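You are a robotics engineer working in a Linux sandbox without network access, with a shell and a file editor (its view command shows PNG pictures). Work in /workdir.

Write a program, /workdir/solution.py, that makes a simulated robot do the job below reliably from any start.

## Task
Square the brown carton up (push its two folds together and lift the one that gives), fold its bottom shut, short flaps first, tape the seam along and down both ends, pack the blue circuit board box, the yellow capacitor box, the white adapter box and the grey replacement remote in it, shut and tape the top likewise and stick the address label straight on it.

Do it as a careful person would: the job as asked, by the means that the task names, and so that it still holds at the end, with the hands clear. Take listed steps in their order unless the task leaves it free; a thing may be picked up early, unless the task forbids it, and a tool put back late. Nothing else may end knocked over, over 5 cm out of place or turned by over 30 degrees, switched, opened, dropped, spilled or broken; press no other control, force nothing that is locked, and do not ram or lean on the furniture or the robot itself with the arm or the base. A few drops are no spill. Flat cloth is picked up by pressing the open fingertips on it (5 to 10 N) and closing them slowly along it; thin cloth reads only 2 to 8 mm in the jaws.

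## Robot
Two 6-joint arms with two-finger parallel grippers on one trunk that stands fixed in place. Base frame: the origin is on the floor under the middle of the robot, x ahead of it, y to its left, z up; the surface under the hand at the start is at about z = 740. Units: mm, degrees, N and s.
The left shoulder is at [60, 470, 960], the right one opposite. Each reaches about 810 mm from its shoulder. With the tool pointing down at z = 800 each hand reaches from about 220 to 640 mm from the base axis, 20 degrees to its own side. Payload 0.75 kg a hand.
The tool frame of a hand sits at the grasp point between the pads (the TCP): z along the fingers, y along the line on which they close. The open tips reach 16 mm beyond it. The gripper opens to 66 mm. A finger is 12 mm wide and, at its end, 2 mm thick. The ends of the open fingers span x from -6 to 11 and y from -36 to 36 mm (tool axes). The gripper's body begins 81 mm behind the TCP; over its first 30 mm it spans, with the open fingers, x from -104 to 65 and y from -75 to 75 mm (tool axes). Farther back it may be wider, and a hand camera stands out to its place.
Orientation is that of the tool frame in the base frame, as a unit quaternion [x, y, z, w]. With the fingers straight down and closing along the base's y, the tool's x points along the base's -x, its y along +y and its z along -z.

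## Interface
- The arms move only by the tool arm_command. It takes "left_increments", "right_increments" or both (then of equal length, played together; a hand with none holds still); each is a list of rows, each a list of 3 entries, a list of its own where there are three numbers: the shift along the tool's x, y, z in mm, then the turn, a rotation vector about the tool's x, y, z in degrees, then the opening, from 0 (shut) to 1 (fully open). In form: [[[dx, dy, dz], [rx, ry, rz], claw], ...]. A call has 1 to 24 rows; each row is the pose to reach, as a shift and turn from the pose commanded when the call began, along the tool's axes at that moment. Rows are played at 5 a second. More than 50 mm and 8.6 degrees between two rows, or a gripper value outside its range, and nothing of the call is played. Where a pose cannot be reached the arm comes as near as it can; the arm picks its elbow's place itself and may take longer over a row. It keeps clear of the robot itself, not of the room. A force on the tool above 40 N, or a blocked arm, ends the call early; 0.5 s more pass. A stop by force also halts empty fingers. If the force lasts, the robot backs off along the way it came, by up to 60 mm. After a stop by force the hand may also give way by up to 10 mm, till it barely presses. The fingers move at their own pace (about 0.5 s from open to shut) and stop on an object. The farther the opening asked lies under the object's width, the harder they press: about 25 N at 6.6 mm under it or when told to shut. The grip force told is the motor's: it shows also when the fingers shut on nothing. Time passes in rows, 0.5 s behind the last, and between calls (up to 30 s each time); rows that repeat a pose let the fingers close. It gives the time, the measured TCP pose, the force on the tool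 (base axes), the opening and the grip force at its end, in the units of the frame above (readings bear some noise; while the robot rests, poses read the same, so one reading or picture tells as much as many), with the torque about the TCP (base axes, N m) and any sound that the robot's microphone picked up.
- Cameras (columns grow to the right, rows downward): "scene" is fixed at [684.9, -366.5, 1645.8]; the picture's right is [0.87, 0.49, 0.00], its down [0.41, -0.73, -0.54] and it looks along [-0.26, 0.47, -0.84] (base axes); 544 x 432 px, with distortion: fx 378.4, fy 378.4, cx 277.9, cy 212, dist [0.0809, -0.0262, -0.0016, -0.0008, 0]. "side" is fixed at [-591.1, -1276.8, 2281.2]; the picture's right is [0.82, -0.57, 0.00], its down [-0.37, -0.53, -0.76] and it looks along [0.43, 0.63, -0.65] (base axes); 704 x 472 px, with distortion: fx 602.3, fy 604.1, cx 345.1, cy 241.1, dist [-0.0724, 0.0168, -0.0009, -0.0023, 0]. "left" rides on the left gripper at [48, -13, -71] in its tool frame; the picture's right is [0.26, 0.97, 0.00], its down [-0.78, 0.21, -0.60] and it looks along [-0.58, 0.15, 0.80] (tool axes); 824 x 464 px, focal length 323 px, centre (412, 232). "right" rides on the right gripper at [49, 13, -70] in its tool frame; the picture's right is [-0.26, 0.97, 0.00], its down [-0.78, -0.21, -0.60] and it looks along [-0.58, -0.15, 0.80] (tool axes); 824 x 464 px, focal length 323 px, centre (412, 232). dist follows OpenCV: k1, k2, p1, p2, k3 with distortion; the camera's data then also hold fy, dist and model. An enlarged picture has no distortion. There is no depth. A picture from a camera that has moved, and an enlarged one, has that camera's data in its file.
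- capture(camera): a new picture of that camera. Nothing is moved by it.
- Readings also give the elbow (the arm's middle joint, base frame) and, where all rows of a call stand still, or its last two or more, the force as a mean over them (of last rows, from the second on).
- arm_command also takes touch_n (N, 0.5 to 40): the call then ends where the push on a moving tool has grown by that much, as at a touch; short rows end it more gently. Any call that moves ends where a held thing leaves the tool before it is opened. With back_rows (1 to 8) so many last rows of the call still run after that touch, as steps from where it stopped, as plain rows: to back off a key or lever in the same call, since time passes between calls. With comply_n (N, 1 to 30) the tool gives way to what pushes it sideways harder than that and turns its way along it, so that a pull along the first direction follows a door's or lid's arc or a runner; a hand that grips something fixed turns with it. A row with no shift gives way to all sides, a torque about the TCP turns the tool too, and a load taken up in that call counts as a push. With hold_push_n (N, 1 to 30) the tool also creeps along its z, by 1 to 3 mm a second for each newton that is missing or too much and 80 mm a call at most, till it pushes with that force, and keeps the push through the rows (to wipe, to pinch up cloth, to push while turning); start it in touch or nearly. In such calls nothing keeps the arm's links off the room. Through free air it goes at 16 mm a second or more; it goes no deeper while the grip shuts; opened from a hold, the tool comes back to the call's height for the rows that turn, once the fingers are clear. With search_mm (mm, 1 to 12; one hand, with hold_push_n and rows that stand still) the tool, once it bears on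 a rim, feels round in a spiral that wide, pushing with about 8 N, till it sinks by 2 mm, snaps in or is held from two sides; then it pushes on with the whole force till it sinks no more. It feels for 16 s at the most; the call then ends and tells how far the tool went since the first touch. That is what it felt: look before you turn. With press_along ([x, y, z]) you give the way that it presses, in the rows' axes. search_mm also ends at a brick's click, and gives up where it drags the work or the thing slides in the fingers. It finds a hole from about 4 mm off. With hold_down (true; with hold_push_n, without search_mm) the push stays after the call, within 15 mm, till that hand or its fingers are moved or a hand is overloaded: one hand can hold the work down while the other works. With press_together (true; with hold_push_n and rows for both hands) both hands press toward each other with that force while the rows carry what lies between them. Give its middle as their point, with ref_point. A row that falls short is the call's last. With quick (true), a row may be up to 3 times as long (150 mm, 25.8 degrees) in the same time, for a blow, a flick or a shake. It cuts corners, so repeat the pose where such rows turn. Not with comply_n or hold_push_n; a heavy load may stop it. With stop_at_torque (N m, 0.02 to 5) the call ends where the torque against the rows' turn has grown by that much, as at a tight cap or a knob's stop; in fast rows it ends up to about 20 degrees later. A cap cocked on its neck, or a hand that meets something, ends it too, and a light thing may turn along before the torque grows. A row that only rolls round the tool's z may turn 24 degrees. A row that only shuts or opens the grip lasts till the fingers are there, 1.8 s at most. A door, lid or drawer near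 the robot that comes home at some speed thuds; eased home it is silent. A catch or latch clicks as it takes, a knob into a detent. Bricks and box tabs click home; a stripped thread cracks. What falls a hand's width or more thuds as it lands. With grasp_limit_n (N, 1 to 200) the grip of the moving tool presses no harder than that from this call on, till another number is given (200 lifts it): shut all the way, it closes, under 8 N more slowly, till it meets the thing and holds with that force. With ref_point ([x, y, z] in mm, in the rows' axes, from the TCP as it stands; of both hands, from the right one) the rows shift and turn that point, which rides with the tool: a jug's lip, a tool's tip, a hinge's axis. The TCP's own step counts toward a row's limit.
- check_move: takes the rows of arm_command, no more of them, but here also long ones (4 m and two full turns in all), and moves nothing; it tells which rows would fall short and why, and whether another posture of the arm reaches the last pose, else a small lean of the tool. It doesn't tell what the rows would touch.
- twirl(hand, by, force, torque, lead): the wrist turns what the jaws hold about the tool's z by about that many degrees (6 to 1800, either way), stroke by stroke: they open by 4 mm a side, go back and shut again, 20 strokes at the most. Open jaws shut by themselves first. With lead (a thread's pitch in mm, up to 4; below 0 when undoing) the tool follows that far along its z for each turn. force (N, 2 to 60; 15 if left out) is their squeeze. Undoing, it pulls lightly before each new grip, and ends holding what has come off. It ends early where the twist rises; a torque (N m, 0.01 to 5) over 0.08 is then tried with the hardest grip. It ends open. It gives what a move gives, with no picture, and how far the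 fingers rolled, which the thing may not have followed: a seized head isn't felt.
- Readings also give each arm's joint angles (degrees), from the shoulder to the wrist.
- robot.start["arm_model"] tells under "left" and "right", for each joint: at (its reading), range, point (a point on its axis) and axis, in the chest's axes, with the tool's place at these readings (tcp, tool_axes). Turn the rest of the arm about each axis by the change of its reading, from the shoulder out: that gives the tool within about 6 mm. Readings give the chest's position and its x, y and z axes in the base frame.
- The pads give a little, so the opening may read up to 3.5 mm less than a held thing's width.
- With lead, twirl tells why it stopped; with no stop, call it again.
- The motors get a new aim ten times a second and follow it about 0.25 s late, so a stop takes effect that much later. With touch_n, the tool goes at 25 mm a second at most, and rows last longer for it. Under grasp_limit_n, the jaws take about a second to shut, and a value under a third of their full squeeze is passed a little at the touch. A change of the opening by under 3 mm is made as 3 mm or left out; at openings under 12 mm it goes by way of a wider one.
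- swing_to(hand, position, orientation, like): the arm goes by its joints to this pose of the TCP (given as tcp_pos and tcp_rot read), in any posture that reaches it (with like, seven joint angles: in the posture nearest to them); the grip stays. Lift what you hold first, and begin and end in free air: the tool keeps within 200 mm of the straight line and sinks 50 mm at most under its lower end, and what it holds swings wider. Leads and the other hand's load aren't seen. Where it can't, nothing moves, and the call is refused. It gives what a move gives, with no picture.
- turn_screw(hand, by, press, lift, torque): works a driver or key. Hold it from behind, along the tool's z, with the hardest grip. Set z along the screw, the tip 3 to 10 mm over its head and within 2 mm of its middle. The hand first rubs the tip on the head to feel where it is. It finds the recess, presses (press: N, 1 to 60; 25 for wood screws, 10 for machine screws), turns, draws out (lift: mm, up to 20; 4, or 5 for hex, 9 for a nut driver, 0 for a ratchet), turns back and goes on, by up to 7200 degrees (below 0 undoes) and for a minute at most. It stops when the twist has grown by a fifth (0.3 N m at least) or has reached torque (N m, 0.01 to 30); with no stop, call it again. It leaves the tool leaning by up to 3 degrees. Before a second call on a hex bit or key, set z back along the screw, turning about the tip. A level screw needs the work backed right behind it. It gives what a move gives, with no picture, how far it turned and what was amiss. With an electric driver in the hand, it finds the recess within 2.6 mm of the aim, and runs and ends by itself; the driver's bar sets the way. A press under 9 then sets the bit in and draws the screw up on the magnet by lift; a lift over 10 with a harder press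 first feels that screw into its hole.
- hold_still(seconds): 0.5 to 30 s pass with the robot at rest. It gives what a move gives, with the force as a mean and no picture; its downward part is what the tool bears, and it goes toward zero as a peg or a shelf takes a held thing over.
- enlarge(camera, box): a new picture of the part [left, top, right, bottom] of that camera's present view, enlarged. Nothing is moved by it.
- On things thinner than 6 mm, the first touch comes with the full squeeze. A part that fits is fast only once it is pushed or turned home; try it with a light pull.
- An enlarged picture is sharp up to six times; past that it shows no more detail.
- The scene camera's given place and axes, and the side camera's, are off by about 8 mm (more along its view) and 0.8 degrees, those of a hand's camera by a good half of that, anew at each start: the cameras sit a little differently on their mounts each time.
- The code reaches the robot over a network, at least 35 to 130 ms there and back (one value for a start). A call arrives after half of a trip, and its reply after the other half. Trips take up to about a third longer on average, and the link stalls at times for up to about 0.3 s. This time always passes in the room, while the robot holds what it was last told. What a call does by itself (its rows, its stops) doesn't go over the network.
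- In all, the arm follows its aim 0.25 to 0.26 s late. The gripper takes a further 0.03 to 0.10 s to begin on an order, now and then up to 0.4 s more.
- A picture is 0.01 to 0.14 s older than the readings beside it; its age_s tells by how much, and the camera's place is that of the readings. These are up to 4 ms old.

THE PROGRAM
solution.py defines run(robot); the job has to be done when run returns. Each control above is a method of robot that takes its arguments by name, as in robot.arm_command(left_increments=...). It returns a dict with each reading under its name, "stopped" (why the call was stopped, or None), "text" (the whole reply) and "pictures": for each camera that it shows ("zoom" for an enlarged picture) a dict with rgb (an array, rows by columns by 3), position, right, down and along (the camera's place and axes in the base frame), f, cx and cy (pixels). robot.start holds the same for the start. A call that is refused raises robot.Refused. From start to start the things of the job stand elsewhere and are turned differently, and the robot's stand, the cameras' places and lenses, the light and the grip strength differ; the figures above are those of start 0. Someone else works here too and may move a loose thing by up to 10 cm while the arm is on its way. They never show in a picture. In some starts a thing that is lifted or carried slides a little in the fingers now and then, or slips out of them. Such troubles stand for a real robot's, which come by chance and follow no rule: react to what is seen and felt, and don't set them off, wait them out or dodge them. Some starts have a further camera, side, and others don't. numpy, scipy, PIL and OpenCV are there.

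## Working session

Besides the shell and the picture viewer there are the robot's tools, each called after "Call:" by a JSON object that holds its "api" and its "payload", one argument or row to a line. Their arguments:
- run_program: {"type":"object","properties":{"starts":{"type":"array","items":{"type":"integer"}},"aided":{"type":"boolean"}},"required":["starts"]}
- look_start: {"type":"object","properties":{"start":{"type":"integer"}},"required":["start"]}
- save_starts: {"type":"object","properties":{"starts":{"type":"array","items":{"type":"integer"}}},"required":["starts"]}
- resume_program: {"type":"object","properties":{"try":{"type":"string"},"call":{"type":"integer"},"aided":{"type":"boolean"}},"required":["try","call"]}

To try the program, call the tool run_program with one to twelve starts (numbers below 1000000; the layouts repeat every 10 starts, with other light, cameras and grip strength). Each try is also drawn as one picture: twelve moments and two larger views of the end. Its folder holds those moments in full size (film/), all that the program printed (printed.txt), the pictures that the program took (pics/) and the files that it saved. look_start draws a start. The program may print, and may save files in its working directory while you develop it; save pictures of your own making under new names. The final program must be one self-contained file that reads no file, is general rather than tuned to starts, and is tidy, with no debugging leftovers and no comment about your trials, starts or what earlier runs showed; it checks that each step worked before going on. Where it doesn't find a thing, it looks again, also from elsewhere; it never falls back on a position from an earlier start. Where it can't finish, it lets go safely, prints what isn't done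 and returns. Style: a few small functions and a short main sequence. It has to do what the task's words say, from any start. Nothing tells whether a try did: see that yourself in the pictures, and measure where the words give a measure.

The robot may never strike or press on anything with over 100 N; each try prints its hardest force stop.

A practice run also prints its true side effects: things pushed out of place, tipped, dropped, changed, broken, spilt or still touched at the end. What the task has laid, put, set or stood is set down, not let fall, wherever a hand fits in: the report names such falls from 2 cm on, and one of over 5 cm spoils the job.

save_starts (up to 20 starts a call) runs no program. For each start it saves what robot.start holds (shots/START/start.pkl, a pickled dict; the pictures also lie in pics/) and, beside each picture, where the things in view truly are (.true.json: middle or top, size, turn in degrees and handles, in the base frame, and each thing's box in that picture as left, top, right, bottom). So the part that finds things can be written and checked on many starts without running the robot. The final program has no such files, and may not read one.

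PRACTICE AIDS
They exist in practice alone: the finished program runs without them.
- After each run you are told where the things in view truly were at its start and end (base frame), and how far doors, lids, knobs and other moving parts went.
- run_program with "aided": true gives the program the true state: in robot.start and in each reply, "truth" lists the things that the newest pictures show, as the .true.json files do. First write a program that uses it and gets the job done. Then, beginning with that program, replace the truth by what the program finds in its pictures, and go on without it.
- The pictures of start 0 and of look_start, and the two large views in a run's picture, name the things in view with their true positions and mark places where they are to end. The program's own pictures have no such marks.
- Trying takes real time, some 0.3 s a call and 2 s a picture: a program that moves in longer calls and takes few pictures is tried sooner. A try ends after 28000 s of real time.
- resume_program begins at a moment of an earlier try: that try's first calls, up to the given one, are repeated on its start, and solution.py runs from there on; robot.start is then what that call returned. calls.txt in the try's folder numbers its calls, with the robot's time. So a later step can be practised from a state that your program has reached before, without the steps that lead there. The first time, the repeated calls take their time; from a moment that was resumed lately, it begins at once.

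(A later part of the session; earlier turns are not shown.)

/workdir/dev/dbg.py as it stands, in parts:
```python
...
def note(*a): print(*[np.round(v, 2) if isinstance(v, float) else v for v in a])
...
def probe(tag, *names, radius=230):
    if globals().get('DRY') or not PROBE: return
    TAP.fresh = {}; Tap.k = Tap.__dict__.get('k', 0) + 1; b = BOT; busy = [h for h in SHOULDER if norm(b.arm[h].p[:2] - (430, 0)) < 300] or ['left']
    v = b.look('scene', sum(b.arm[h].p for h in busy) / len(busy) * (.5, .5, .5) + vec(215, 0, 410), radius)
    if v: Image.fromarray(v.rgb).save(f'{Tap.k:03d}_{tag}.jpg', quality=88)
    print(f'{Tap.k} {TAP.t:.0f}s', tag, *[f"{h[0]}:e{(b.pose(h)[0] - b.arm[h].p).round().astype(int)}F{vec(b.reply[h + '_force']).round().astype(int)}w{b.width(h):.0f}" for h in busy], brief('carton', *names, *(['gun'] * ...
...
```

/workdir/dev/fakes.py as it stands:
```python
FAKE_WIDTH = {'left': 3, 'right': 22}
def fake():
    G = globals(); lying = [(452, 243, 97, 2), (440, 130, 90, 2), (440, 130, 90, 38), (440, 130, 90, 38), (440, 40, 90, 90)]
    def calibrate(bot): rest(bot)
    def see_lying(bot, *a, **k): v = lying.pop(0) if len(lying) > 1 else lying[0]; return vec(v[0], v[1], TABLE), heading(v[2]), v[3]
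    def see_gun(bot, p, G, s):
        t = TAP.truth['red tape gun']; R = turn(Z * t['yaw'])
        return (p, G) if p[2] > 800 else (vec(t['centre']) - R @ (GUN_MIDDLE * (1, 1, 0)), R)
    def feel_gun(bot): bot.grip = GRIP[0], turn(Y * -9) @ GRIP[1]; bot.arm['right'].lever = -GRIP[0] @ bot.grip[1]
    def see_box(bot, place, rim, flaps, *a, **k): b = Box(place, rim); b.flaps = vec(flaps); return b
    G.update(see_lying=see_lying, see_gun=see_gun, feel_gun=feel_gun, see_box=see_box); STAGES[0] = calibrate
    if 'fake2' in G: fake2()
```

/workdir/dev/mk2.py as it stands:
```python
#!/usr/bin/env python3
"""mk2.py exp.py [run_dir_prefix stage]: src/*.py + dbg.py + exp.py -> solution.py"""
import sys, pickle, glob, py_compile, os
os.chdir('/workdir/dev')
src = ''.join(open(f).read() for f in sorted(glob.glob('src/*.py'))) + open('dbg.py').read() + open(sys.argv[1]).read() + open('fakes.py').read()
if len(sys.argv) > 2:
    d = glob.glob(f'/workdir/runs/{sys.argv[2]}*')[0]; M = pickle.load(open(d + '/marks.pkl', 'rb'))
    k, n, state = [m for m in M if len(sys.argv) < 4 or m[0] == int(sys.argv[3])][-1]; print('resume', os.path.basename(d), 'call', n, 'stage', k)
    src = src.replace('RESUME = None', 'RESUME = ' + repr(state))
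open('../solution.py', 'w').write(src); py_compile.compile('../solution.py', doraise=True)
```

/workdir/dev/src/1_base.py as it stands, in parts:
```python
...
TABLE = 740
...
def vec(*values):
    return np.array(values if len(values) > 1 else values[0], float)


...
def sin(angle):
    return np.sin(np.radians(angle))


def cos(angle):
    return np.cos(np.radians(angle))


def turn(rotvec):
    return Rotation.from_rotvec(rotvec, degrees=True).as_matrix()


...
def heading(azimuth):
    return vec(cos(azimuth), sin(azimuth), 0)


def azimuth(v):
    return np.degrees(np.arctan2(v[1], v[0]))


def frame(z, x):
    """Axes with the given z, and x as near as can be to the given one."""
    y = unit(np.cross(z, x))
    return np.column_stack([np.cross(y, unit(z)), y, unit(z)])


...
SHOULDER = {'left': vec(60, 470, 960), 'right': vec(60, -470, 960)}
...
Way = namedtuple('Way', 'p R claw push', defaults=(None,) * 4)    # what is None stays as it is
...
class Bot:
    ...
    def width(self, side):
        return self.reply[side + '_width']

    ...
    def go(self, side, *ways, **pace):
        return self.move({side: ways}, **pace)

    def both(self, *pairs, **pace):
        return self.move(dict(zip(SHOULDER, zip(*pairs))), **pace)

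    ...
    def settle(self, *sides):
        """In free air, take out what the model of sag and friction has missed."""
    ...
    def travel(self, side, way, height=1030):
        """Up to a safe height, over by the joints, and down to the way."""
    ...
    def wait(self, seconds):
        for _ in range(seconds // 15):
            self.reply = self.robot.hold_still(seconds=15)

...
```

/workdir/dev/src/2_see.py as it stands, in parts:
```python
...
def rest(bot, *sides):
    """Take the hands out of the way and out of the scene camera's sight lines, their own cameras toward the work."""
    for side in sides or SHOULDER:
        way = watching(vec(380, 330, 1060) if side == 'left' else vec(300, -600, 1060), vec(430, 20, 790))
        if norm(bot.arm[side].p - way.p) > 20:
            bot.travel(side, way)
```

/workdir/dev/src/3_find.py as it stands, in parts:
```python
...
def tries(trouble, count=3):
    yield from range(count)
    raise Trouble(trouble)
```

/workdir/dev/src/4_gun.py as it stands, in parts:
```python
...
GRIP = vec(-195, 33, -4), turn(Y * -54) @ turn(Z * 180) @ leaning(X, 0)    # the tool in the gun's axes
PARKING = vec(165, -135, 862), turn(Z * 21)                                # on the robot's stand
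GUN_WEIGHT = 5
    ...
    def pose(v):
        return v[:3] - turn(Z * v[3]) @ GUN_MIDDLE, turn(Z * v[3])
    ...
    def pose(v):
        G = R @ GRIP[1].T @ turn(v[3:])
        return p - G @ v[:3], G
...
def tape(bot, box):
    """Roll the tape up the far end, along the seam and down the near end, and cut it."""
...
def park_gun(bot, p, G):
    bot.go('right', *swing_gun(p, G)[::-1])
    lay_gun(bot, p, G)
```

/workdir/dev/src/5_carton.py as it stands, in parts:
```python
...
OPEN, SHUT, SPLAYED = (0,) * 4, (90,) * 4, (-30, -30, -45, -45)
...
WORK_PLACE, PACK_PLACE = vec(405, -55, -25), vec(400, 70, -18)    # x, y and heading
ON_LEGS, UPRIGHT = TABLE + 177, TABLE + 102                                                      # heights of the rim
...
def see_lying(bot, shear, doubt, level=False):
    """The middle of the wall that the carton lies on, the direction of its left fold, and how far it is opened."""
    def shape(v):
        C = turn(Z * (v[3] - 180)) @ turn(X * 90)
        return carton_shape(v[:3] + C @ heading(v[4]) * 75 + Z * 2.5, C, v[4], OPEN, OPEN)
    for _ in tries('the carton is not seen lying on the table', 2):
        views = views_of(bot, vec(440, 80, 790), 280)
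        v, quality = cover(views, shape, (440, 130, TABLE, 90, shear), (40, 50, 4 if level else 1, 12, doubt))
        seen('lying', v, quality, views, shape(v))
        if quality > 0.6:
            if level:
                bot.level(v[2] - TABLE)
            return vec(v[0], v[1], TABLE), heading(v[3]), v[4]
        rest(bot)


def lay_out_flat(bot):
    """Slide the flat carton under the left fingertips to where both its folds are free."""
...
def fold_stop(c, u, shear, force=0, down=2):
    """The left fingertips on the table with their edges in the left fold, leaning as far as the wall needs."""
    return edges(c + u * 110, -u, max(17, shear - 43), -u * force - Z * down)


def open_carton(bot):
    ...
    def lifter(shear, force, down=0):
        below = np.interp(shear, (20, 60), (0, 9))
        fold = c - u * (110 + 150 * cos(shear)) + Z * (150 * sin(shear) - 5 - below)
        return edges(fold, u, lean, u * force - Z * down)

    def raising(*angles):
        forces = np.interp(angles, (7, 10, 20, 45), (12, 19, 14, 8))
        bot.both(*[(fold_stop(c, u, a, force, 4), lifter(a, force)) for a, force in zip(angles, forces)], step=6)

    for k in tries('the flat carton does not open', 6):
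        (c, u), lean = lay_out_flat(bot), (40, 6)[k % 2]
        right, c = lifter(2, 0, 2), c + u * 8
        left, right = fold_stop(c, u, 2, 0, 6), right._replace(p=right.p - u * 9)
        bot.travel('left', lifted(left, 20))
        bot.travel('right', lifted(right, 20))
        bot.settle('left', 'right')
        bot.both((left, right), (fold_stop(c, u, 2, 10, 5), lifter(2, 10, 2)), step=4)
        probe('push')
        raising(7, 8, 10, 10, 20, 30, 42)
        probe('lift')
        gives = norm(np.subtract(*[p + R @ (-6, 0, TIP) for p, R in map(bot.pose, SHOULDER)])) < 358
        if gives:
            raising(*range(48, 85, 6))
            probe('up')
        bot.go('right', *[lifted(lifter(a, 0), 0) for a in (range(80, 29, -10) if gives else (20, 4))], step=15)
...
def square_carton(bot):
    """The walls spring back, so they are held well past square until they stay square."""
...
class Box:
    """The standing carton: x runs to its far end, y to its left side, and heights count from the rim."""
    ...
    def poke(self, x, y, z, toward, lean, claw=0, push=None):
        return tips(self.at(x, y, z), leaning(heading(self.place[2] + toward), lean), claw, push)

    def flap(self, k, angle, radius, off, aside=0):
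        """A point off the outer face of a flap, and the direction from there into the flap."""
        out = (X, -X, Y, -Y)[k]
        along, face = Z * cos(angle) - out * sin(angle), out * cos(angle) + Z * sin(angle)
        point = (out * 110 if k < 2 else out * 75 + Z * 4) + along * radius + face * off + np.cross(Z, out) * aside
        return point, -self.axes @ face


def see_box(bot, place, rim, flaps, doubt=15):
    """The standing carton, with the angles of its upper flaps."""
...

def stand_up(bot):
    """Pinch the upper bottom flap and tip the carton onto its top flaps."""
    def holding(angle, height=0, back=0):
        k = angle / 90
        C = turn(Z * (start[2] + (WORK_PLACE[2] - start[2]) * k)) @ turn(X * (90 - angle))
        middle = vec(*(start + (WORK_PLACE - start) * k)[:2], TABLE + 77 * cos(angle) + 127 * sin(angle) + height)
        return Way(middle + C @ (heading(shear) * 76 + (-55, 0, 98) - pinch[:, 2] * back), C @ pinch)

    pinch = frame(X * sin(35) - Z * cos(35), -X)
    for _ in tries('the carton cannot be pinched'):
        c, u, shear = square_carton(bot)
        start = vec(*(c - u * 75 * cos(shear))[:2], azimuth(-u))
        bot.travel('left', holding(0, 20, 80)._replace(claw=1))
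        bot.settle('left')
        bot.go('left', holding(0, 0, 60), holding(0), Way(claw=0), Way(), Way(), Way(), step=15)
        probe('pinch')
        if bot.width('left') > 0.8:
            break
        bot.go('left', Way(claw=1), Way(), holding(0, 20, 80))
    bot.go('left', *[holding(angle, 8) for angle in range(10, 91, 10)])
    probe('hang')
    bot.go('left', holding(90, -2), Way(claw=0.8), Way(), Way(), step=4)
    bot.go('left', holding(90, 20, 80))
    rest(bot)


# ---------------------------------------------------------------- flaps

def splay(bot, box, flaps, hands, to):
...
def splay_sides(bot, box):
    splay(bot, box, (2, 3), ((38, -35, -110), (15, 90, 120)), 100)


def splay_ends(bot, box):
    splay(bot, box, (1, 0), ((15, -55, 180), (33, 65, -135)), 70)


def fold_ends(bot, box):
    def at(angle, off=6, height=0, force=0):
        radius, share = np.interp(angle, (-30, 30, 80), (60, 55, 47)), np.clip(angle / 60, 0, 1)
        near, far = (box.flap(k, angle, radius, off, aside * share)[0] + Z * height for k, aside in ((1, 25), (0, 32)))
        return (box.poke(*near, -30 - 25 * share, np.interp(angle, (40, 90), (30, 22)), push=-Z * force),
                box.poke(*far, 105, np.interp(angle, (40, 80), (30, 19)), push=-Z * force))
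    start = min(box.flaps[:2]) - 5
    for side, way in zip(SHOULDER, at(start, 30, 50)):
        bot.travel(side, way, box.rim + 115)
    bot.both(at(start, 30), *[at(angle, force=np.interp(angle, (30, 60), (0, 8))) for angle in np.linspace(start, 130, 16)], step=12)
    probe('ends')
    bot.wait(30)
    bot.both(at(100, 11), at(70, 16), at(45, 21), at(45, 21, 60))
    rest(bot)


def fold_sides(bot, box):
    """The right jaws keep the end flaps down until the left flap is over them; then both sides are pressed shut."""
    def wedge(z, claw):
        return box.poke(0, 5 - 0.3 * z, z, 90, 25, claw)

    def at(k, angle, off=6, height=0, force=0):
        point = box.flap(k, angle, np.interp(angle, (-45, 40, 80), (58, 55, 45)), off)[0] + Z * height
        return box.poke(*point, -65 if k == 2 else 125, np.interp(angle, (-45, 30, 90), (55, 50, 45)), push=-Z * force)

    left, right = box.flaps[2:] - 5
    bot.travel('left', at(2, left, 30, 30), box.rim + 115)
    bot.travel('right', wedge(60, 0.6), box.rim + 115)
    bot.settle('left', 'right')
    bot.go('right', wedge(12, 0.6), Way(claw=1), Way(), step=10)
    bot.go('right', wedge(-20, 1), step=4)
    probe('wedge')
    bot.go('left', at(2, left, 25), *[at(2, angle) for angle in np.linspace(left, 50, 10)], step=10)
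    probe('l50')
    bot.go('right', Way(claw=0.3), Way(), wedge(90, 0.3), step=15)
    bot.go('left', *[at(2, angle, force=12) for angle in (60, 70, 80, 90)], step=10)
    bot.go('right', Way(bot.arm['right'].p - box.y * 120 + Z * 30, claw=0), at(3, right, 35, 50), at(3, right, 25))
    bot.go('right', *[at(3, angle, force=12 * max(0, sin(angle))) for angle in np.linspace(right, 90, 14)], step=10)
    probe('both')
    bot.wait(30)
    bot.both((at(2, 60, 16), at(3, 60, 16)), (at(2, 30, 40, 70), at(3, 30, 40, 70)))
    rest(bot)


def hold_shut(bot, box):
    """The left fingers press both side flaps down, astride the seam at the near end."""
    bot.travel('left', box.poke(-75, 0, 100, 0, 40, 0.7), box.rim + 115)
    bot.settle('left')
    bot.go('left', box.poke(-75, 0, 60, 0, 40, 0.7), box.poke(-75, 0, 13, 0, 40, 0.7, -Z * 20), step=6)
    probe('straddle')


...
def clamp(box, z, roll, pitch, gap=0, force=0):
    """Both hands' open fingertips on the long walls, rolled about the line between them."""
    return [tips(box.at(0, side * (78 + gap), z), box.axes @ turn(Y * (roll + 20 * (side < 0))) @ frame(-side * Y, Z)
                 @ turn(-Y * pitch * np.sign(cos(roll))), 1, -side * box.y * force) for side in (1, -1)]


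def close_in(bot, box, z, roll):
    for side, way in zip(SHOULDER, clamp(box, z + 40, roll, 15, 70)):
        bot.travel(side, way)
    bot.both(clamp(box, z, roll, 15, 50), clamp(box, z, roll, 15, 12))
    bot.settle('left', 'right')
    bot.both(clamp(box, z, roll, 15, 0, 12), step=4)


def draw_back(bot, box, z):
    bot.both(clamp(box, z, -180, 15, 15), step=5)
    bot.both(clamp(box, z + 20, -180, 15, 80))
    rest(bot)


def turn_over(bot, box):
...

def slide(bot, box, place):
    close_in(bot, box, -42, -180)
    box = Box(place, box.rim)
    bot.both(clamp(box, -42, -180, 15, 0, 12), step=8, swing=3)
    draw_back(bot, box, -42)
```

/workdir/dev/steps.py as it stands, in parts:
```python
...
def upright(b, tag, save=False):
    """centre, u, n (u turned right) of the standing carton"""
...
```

```bash
cd /workdir/dev
python3 - <<'E'
s=open('src/5_carton.py').read()
# opening
s=s.replace("(40, 6)[k % 2]","(32, 6)[k % 2]")
s=s.replace("right, c = lifter(2, 0, 2), c + u * 8","right, c = lifter(2, 0, 3), c + u * 8")
s=s.replace("bot.both((left, right), (fold_stop(c, u, 2, 10, 5), lifter(2, 10, 2)), step=4)","bot.both((left, right), (left, lifter(2, 1, 3)), (fold_stop(c, u, 2, 10, 5), lifter(2, 10, 3)), step=4)")
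s=s.replace('''        rest(bot)
        if gives:
            return
''','''        rest(bot)
        if see_lying(bot, 25, 20)[2] > 15:
            return
''')
a=s.index("def stand_up(bot):"); b=s.index("# ---------------------------------------------------------------- flaps")
s=s[:a]+'''def stand_up(bot):
    """Pinch the upper bottom flap and tip the carton onto its top flaps; it sags, so the hand turns on past upright."""
    def holding(share, angle, height, back=0):
        place = start + (WORK_PLACE + (*heading(WORK_PLACE[2] + 90)[:2] * 76, 0) - start) * share
        C = turn(Z * place[2]) @ turn(X * (90 - angle))
        return Way(vec(*place[:2], TABLE + height) + C @ ((-55, 0, 48) - pinch[:, 2] * back), C @ pinch)

    pinch = frame(X * sin(35) - Z * cos(35), -X)
    for _ in tries('the carton cannot be pinched'):
        c, u, shear = square_carton(bot)
        start = vec(*(c - u * 152 * cos(shear) + np.cross(Z, u) * 50)[:2], azimuth(-u))
        bot.travel('left', holding(0, 0, 173, 80)._replace(claw=1))
        bot.settle('left')
        bot.go('left', holding(0, 0, 153, 60), holding(0, 0, 153), Way(claw=0), Way(), Way(), Way(), step=15)
        probe('pinch')
        if bot.width('left') > 0.8:
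            break
        bot.go('left', Way(claw=1), Way(), holding(0, 0, 173, 80))
    bot.go('left', *[holding(angle / 120, angle, min(153 + angle * 2, 243)) for angle in range(10, 121, 10)], step=20, swing=4)
    probe('hang')
    bot.go('left', holding(1, 120, 186), holding(1, 90, 184), step=10, swing=3)
    probe('level')
    bot.go('left', holding(1, 90, 176), Way(claw=0.8), Way(), Way(), step=4)
    bot.go('left', holding(1, 90, 200, 80))
    rest(bot)


'''+s[b:]
a=s.index("def fold_ends(bot, box):"); b=s.index("def fold_sides(bot, box):")
s=s[:a]+'''def fold_ends(bot, box, to):
    """Press both short flaps in past square and keep them there until they take a set; False if they jam."""
    def at(angle, off=6, height=0, force=0):
        radius, share = np.interp(angle, (-30, 30, 80), (60, 55, 47)), np.clip(angle / 60, 0, 1)
        near, far = (box.flap(k, angle, radius, off, aside * share)[0] + Z * height for k, aside in ((1, 25), (0, 32)))
        return (box.poke(*near, -30 - 25 * share, np.interp(angle, (40, 90), (30, 22)), push=-Z * force),
                box.poke(*far, 105, np.interp(angle, (40, 80), (30, 19)), push=-Z * force))
    start = min(*box.flaps[:2], 0) - 5
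    for side, way in zip(SHOULDER, at(start, 30, 50)):
        bot.travel(side, way, box.rim + 115)
    bot.both(at(start, 30), *[at(angle, force=np.interp(angle, (30, 60), (0, 8))) for angle in np.linspace(start, to, 16)], step=12)
    probe('ends')
    folded = all(bot.pose(side)[0][2] < way.p[2] for side, way in zip(SHOULDER, at(102)))
    bot.wait(90 if folded else 0)
    bot.both(at(100, 11), at(70, 16), at(45, 21), at(45, 21, 60))
    rest(bot)
    return folded


'''+s[b:]
a=s.index("def slide(bot, box, place):")
s=s[:a]+'''def put_box(bot, place, rim, flaps):
    """The carton as it is seen to stand, after carrying it to its place if it was off."""
    for _ in tries('the carton cannot be carried to its place', 4):
        box = see_box(bot, bot.place, rim, flaps)
        if norm(box.place[:2] - place[:2]) < 18 and abs(box.place[2] - place[2]) < 6:
            return box
        close_in(bot, box, -42, -180)
        box, bot.place = Box(place, rim), place
        bot.both(*[clamp(there, -42 + 8 * (rim == ON_LEGS), -180, 15, 0, 12) for there in (Box(box.place, rim), box)], step=8, swing=3)
        draw_back(bot, box, -42)
'''
s=s.replace('''        box, bot.place = Box(place, rim), place
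        bot.both(*[clamp(there, -42 + 8 * (rim == ON_LEGS), -180, 15, 0, 12) for there in (Box(box.place, rim), box)], step=8, swing=3)
        draw_back(bot, box, -42)
''','''        goal, z, bot.place = Box(place, rim), -32 if rim == ON_LEGS else -42, place
        bot.both(*[clamp(*at, -180, 15, 0, 12) for at in ((box, z), (goal, z), (goal, -42))], step=8, swing=3)
        draw_back(bot, goal, -42)
''')
s=s.replace("    bot.go('left', holding(1, 90, 200, 80))\n","    bot.go('left', holding(1, 90, 200, 80))\n    bot.place = WORK_PLACE\n")
open('src/5_carton.py','w').write(s)
g=open('src/4_gun.py').read()
g=g.replace("vec(165, -135, 862)","vec(165, -165, 862)")
open('src/4_gun.py','w').write(g)
E
cat > x2.py <<'E'
def s_ends(bot): note('folded', fold_ends(bot, put_box(bot, WORK_PLACE, ON_LEGS, OPEN), 138))
def s_splay(bot): splay_sides(bot, see_box(bot, WORK_PLACE, ON_LEGS, (88, 88, 0, 0))); rest(bot)
def s_sides(bot): fold_sides(bot, see_box(bot, WORK_PLACE, ON_LEGS, (88, 88, -45, -45)))
def s_tape(bot):
    box = see_box(bot, WORK_PLACE, ON_LEGS, (88, 88, 55, 55)); hold_shut(bot, box); tape(bot, box)
def s_park(bot): park_gun(bot, *PARKING); rest(bot)
def s_flip(bot): turn_over(bot, see_box(bot, WORK_PLACE, ON_LEGS, SHUT))
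def s_splay2(bot):
    splay_sides(bot, put_box(bot, WORK_PLACE, UPRIGHT, OPEN)); rest(bot); splay_ends(bot, see_box(bot, WORK_PLACE, UPRIGHT, (0, 0, -45, -45))); rest(bot)
def s_slide(bot): put_box(bot, PACK_PLACE, UPRIGHT, SPLAYED)
STAGES = [calibrate, clear_gun_away, open_carton, square_carton, stand_up, s_ends, s_splay, s_sides, s_tape, s_park, s_flip, s_splay2, s_slide]
E
sed -i "s/lying = \[(452, 243, 97, 2), (440, 130, 90, 2), (440, 130, 90, 38), (440, 130, 90, 38), (440, 40, 90, 90)\]/lying = [(452, 243, 97, 2), (440, 130, 75, 2), (440, 130, 75, 33), (440, 130, 108, 33), (440, 35, 90, 90)]/" fakes.py
./mk2.py x2.py && ./dry2.py 3
```

```text
right s_tape:1115 tape:685 p=[ 524. -106. 1100.] reach 581 low 1137 q=[ 38.  30.  44.   1.  76. -31.]
 dry done 214 calls 605 s
```

Call:
{"api": "run_program", "payload": {
  "starts": [0,2,5,6],
  "aided": true
}}

```text
start 0: the program ran to its end; ended at 770 s after 333 calls; force stops 1, the hardest at 40 N; side effects: so carton back bottom is still touched; so carton front bottom is still touched; so gun is still touched; picture: runs/060_start0/film.png
truly, at the start (base frame, mm): brown carton middle [383.0, 173.0, 742.0], turned -71.0 degrees; blue circuit board box middle [421.0, 536.0, 753.0], turned 1.0 degrees; brown carton inside top [341.0, 158.0, 818.0], turned -71.0 degrees; yellow capacitor box middle [404.0, 434.0, 755.0], turned -85.0 degrees; white adapter box middle [517.0, 406.0, 757.0], turned -98.0 degrees; grey replacement remote middle [389.0, -308.0, 749.0], turned -174.0 degrees; address label middle [603.0, 457.0, 815.0], turned -85.0 degrees; brown carton back bottom flap middle [348.0, 2.0, 751.0], turned to 0.0 degrees (shut 90.0, open 0.0); brown carton back wall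 middle [432.0, 31.0, 751.0], turned to 178.0 degrees (shut 90.0, open 0.0); brown carton front bottom flap middle [299.0, 144.0, 742.0], turned to 0.0 degrees (shut 90.0, open 0.0); brown carton left bottom flap middle [292.0, 178.0, 748.0], turned to 0.0 degrees (shut 90.0, open 0.0); brown carton left wall middle [372.0, 206.0, 748.0], turned to 2.0 degrees (shut 90.0, open 0.0); red tape gun middle [474.0, -123.0, 769.0], turned -7.0 degrees; brown carton back top flap middle [516.0, 60.0, 751.0], turned to 0.0 degrees (shut 90.0, open 0.0); brown carton left top flap middle [452.0, 233.0, 748.0], turned to 0.0 degrees (shut 90.0, open 0.0); label feeder middle [629.0, 460.0, 777.0], turned -85.0 degrees
truly, at the end (base frame, mm): brown carton middle [389.0, -136.0, 866.0], turned -19.0 degrees; blue circuit board box middle [421.0, 536.0, 753.0], turned 1.0 degrees; brown carton inside top [414.0, -64.0, 911.0], turned -19.0 degrees; yellow capacitor box middle [404.0, 434.0, 755.0], turned -85.0 degrees; white adapter box middle [517.0, 406.0, 757.0], turned -98.0 degrees; grey replacement remote middle [389.0, -308.0, 749.0], turned -174.0 degrees; address label middle [603.0, 457.0, 815.0], turned -85.0 degrees; brown carton left bottom flap middle [343.0, -38.0, 913.0], turned to 90.0 degrees (shut 90.0, open 0.0); brown carton left wall middle [307.0, -27.0, 866.0], turned to 91.2 degrees (shut 90.0, open 0.0); brown carton back bottom flap middle [424.0, -26.0, 917.0], turned to 90.3 degrees (shut 90.0, open 0.0); brown carton front bottom flap middle [402.0, -100.0, 917.0], turned to 90.3 degrees (shut 90.0, open 0.0); red tape gun middle [22.0, -171.0, 862.0], turned 20.0 degrees; brown carton back wall middle [436.0, 10.0, 866.0], turned to 88.8 degrees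 (shut 90.0, open 0.0); brown carton left top flap middle [307.0, -27.0, 781.0], turned to -0.0 degrees (shut 90.0, open 0.0); brown carton right bottom flap middle [482.0, -88.0, 913.0], turned to 90.0 degrees (shut 90.0, open 0.0); brown carton back top flap middle [437.0, 11.0, 778.0], turned to -0.6 degrees (shut 90.0, open 0.0)
truly, parts that move: brown carton back bottom flap turns from 90 (shut) to 0 (open) degrees: 0 at the start, -85.5 to 90.3 on the way, 90.3 at the end; brown carton back wall turns from 90 (shut) to 0 (open) degrees: 178 at the start, 45 to 178 on the way, 88.8 at the end; brown carton front bottom flap turns from 90 (shut) to 0 (open) degrees: 0 at the start, -88.3 to 90.3 on the way, 90.3 at the end; brown carton left bottom flap turns from 90 (shut) to 0 (open) degrees: 0 at the start, 0 to 133.4 on the way, 90 at the end; brown carton left wall turns from 90 (shut) to 0 (open) degrees: 2 at the start, 2 to 135 on the way, 91.2 at the end; brown carton back top flap turns from 90 (shut) to 0 (open) degrees: 0 at the start, -1.4 to 2.3 on the way, -0.6 at the end; brown carton left top flap turns from 90 (shut) to 0 (open) degrees: 0 at the start, 0 to 0 on the way, -0 at the end; brown carton front top flap turns from 90 (shut) to 0 (open) degrees: 0 at the start, -1.1 to 2.3 on the way, 2.3 at the end
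TROUBLE at stage 8 769.7 the tape gun cannot be taken ['s_tape', 'tape', 'take_gun']

start 2: the program ran to its end; ended at 823 s after 412 calls; force stops 0; side effects: so carton left bottom is still touched; so gun is still touched; picture: runs/060_start2/film.png
truly, at the start (base frame, mm): blue circuit board box middle [407.0, 483.0, 753.0], turned -96.0 degrees; brown carton inside top [460.0, 241.0, 818.0], turned -111.0 degrees; yellow capacitor box middle [521.0, 541.0, 755.0], turned 51.0 degrees; white adapter box middle [526.0, 425.0, 757.0], turned -94.0 degrees; grey replacement remote middle [469.0, -316.0, 749.0], turned 173.0 degrees; address label middle [679.0, 530.0, 815.0], turned -93.0 degrees; brown carton right bottom flap middle [357.0, 82.0, 744.0], turned to -0.0 degrees (shut 90.0, open 0.0); brown carton back bottom flap middle [366.0, 116.0, 751.0], turned to 0.0 degrees (shut 90.0, open 0.0); brown carton right wall middle [436.0, 52.0, 744.0], turned to 2.0 degrees (shut 90.0, open 0.0); brown carton back wall middle [449.0, 85.0, 751.0], turned to 178.0 degrees (shut 90.0, open 0.0); brown carton back top flap middle [532.0, 53.0, 751.0], turned to 0.0 degrees (shut 90.0, open 0.0); brown carton front bottom flap middle [419.0, 256.0, 742.0], turned to 0.0 degrees (shut 90.0, open 0.0); red tape gun middle [502.0, -151.0, 769.0], turned 0.0 degrees; brown carton left bottom flap middle [435.0, 288.0, 748.0], turned to 0.0 degrees (shut 90.0, open 0.0); brown carton left wall middle [514.0, 258.0, 748.0], turned to 2.0 degrees (shut 90.0, open 0.0); brown carton front top flap middle [585.0, 193.0, 742.0], turned to 0.0 degrees (shut 90.0, open 0.0)
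truly, at the end (base frame, mm): brown carton middle [322.0, -170.0, 874.0], turned -12.0 degrees; blue circuit board box middle [407.0, 483.0, 753.0], turned -96.0 degrees; yellow capacitor box middle [521.0, 541.0, 755.0], turned 51.0 degrees; white adapter box middle [526.0, 425.0, 757.0], turned -94.0 degrees; grey replacement remote middle [469.0, -316.0, 749.0], turned 173.0 degrees; address label middle [679.0, 530.0, 815.0], turned -93.0 degrees; brown carton left bottom flap middle [256.0, -79.0, 888.0], turned to 114.3 degrees (shut 90.0, open 0.0); brown carton left wall middle [232.0, -72.0, 849.0], turned to 89.7 degrees (shut 90.0, open 0.0); brown carton back wall middle [353.0, -20.0, 883.0], turned to 90.3 degrees (shut 90.0, open 0.0); brown carton back bottom flap middle [332.0, -7.0, 967.0], turned to -19.0 degrees (shut 90.0, open 0.0); red tape gun middle [10.0, -171.0, 862.0], turned 21.0 degrees; brown carton front bottom flap middle [295.0, -196.0, 948.0], turned to -43.9 degrees (shut 90.0, open 0.0); brown carton left top flap middle [255.0, -72.0, 767.0], turned to -0.0 degrees (shut 90.0, open 0.0); brown carton right bottom flap middle [401.0, -113.0, 978.0], turned to 34.2 degrees (shut 90.0, open 0.0); brown carton back top flap middle [377.0, -21.0, 798.0], turned to 2.2 degrees (shut 90.0, open 0.0); brown carton front top flap middle [346.0, -170.0, 789.0], turned to 0.2 degrees (shut 90.0, open 0.0)
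truly, parts that move: brown carton right bottom flap turns from 90 (shut) to 0 (open) degrees: -0 at the start, -0.1 to 69 on the way, 34.2 at the end; brown carton back bottom flap turns from 90 (shut) to 0 (open) degrees: 0 at the start, -85.8 to 0.8 on the way, -19 at the end; brown carton right wall turns from 90 (shut) to 0 (open) degrees: 2 at the start, 2 to 135 on the way, 89.7 at the end; brown carton back wall turns from 90 (shut) to 0 (open) degrees: 178 at the start, 45 to 178 on the way, 90.3 at the end; brown carton back top flap turns from 90 (shut) to 0 (open) degrees: 0 at the start, 0 to 2.4 on the way, 2.2 at the end; brown carton front bottom flap turns from 90 (shut) to 0 (open) degrees: 0 at the start, -90.1 to 0.7 on the way, -43.9 at the end; brown carton left bottom flap turns from 90 (shut) to 0 (open) degrees: 0 at the start, 0 to 114.3 on the way, 114.3 at the end; brown carton left wall turns from 90 (shut) to 0 (open) degrees: 2 at the start, 2 to 135 on the way, 89.7 at the end
TROUBLE at stage 8 823.1 the tape gun cannot be taken ['s_tape', 'tape', 'take_gun']

start 5: the program ran to its end; ended at 770 s after 336 calls; force stops 0; side effects: so carton left bottom is still touched; so gun is still touched; so carton back bottom is still touched; picture: runs/060_start5/film.png
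truly, at the start (base frame, mm): brown carton middle [492.0, 212.0, 742.0], turned -87.0 degrees; blue circuit board box middle [491.0, 545.0, 753.0], turned 180.0 degrees; brown carton inside top [447.0, 209.0, 818.0], turned -87.0 degrees; yellow capacitor box middle [353.0, 436.0, 755.0], turned 43.0 degrees; white adapter box middle [509.0, 401.0, 757.0], turned -34.0 degrees; grey replacement remote middle [486.0, -249.0, 749.0], turned -179.0 degrees; address label middle [653.0, 466.0, 815.0], turned -111.0 degrees; brown carton back bottom flap middle [411.0, 57.0, 751.0], turned to 0.0 degrees (shut 90.0, open 0.0); brown carton front bottom flap middle [403.0, 207.0, 742.0], turned to 0.0 degrees (shut 90.0, open 0.0); brown carton back wall middle [500.0, 62.0, 751.0], turned to 178.0 degrees (shut 90.0, open 0.0); brown carton left bottom flap middle [405.0, 242.0, 748.0], turned to 0.0 degrees (shut 90.0, open 0.0); red tape gun middle [462.0, -117.0, 769.0], turned 9.0 degrees; brown carton left wall middle [490.0, 247.0, 748.0], turned to 2.0 degrees (shut 90.0, open 0.0); brown carton back top flap middle [588.0, 67.0, 751.0], turned to 0.0 degrees (shut 90.0, open 0.0); brown carton right top flap middle [586.0, 31.0, 744.0], turned to -0.0 degrees (shut 90.0, open 0.0); brown carton left top flap middle [575.0, 251.0, 748.0], turned to 0.0 degrees (shut 90.0, open 0.0)
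truly, at the end (base frame, mm): brown carton middle [331.0, -179.0, 866.0], turned -22.0 degrees; blue circuit board box middle [491.0, 545.0, 753.0], turned 180.0 degrees; brown carton inside top [359.0, -108.0, 911.0], turned -22.0 degrees; yellow capacitor box middle [353.0, 436.0, 755.0], turned 43.0 degrees; white adapter box middle [509.0, 401.0, 757.0], turned -34.0 degrees; grey replacement remote middle [486.0, -249.0, 749.0], turned -178.0 degrees; address label middle [653.0, 466.0, 815.0], turned -111.0 degrees; brown carton left bottom flap middle [285.0, -78.0, 888.0], turned to 130.6 degrees (shut 90.0, open 0.0); brown carton left wall middle [258.0, -66.0, 866.0], turned to 88.0 degrees (shut 90.0, open 0.0); red tape gun middle [14.0, -169.0, 862.0], turned 21.0 degrees; brown carton back wall middle [393.0, -38.0, 866.0], turned to 92.0 degrees (shut 90.0, open 0.0); brown carton back bottom flap middle [392.0, -41.0, 955.0], turned to 4.0 degrees (shut 90.0, open 0.0); brown carton left top flap middle [258.0, -66.0, 782.0], turned to -0.0 degrees (shut 90.0, open 0.0); brown carton front bottom flap middle [322.0, -201.0, 947.0], turned to -38.9 degrees (shut 90.0, open 0.0); brown carton right bottom flap middle [431.0, -136.0, 920.0], turned to 79.6 degrees (shut 90.0, open 0.0); brown carton back top flap middle [393.0, -38.0, 778.0], turned to -0.4 degrees (shut 90.0, open 0.0)
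truly, parts that move: brown carton back bottom flap turns from 90 (shut) to 0 (open) degrees: 0 at the start, -87.1 to 37 on the way, 4 at the end; brown carton front bottom flap turns from 90 (shut) to 0 (open) degrees: 0 at the start, -80.7 to 0.8 on the way, -38.9 at the end; brown carton back wall turns from 90 (shut) to 0 (open) degrees: 178 at the start, 45 to 178 on the way, 92 at the end; brown carton left bottom flap turns from 90 (shut) to 0 (open) degrees: 0 at the start, 0 to 142.1 on the way, 130.6 at the end; brown carton left wall turns from 90 (shut) to 0 (open) degrees: 2 at the start, 2 to 135 on the way, 88 at the end; brown carton back top flap turns from 90 (shut) to 0 (open) degrees: 0 at the start, -2.8 to 1.6 on the way, -0.4 at the end; brown carton right top flap turns from 90 (shut) to 0 (open) degrees: -0 at the start, -0 to -0 on the way, 0 at the end; brown carton left top flap turns from 90 (shut) to 0 (open) degrees: 0 at the start, 0 to 0 on the way, -0 at the end
TROUBLE at stage 8 770.4 the tape gun cannot be taken ['s_tape', 'tape', 'take_gun']

start 6: the program ran to its end; ended at 758 s after 343 calls; force stops 0; side effects: so carton left bottom is still touched; so gun is still touched; so carton back bottom is still touched; picture: runs/060_start6/film.png
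truly, at the start (base frame, mm): brown carton middle [522.0, 225.0, 742.0], turned -96.0 degrees; blue circuit board box middle [369.0, 466.0, 753.0], turned -83.0 degrees; brown carton inside top [478.0, 229.0, 818.0], turned -96.0 degrees; yellow capacitor box middle [471.0, 470.0, 755.0], turned -104.0 degrees; white adapter box middle [558.0, 489.0, 757.0], turned -82.0 degrees; grey replacement remote middle [599.0, -285.0, 749.0], turned -13.0 degrees; address label middle [665.0, 526.0, 815.0], turned -114.0 degrees; brown carton back bottom flap middle [419.0, 84.0, 751.0], turned to 0.0 degrees (shut 90.0, open 0.0); brown carton right bottom flap middle [420.0, 49.0, 744.0], turned to -0.0 degrees (shut 90.0, open 0.0); brown carton right wall middle [504.0, 40.0, 744.0], turned to 2.0 degrees (shut 90.0, open 0.0); brown carton back wall middle [508.0, 76.0, 751.0], turned to 178.0 degrees (shut 90.0, open 0.0); brown carton front bottom flap middle [434.0, 233.0, 742.0], turned to 0.0 degrees (shut 90.0, open 0.0); brown carton left bottom flap middle [441.0, 268.0, 748.0], turned to 0.0 degrees (shut 90.0, open 0.0); red tape gun middle [512.0, -129.0, 769.0], turned -13.0 degrees; brown carton right top flap middle [589.0, 32.0, 744.0], turned to -0.0 degrees (shut 90.0, open 0.0); brown carton back top flap middle [596.0, 67.0, 751.0], turned to 0.0 degrees (shut 90.0, open 0.0)
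truly, at the end (base frame, mm): brown carton middle [345.0, -183.0, 869.0], turned -20.0 degrees; blue circuit board box middle [369.0, 466.0, 753.0], turned -83.0 degrees; brown carton inside top [368.0, -111.0, 916.0], turned -20.0 degrees; yellow capacitor box middle [471.0, 470.0, 755.0], turned -104.0 degrees; white adapter box middle [558.0, 489.0, 757.0], turned -82.0 degrees; grey replacement remote middle [599.0, -285.0, 749.0], turned -13.0 degrees; address label middle [665.0, 526.0, 815.0], turned -114.0 degrees; brown carton left bottom flap middle [293.0, -83.0, 886.0], turned to 133.6 degrees (shut 90.0, open 0.0); brown carton left wall middle [269.0, -72.0, 864.0], turned to 88.1 degrees (shut 90.0, open 0.0); red tape gun middle [14.0, -169.0, 862.0], turned 20.0 degrees; brown carton back wall middle [403.0, -40.0, 873.0], turned to 91.9 degrees (shut 90.0, open 0.0); brown carton back bottom flap middle [395.0, -43.0, 962.0], turned to 4.7 degrees (shut 90.0, open 0.0); brown carton left top flap middle [275.0, -72.0, 779.0], turned to -0.0 degrees (shut 90.0, open 0.0); brown carton front bottom flap middle [331.0, -206.0, 948.0], turned to -40.4 degrees (shut 90.0, open 0.0); brown carton right bottom flap middle [440.0, -136.0, 929.0], turned to 79.9 degrees (shut 90.0, open 0.0); brown carton back top flap middle [409.0, -40.0, 785.0], turned to 0.1 degrees (shut 90.0, open 0.0)
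truly, parts that move: brown carton back bottom flap turns from 90 (shut) to 0 (open) degrees: 0 at the start, -87.5 to 30 on the way, 4.7 at the end; brown carton right bottom flap turns from 90 (shut) to 0 (open) degrees: -0 at the start, -0 to 129.3 on the way, 79.9 at the end; brown carton right wall turns from 90 (shut) to 0 (open) degrees: 2 at the start, 2 to 135 on the way, 87.7 at the end; brown carton back wall turns from 90 (shut) to 0 (open) degrees: 178 at the start, 45 to 178 on the way, 91.9 at the end; brown carton front bottom flap turns from 90 (shut) to 0 (open) degrees: 0 at the start, -83.5 to 0.5 on the way, -40.4 at the end; brown carton left bottom flap turns from 90 (shut) to 0 (open) degrees: 0 at the start, 0 to 143 on the way, 133.6 at the end; brown carton right top flap turns from 90 (shut) to 0 (open) degrees: -0 at the start, -0 to -0 on the way, 0 at the end; brown carton back top flap turns from 90 (shut) to 0 (open) degrees: 0 at the start, -1.3 to 1.8 on the way, 0.1 at the end
TROUBLE at stage 8 758.4 the tape gun cannot be taken ['s_tape', 'tape', 'take_gun']
```

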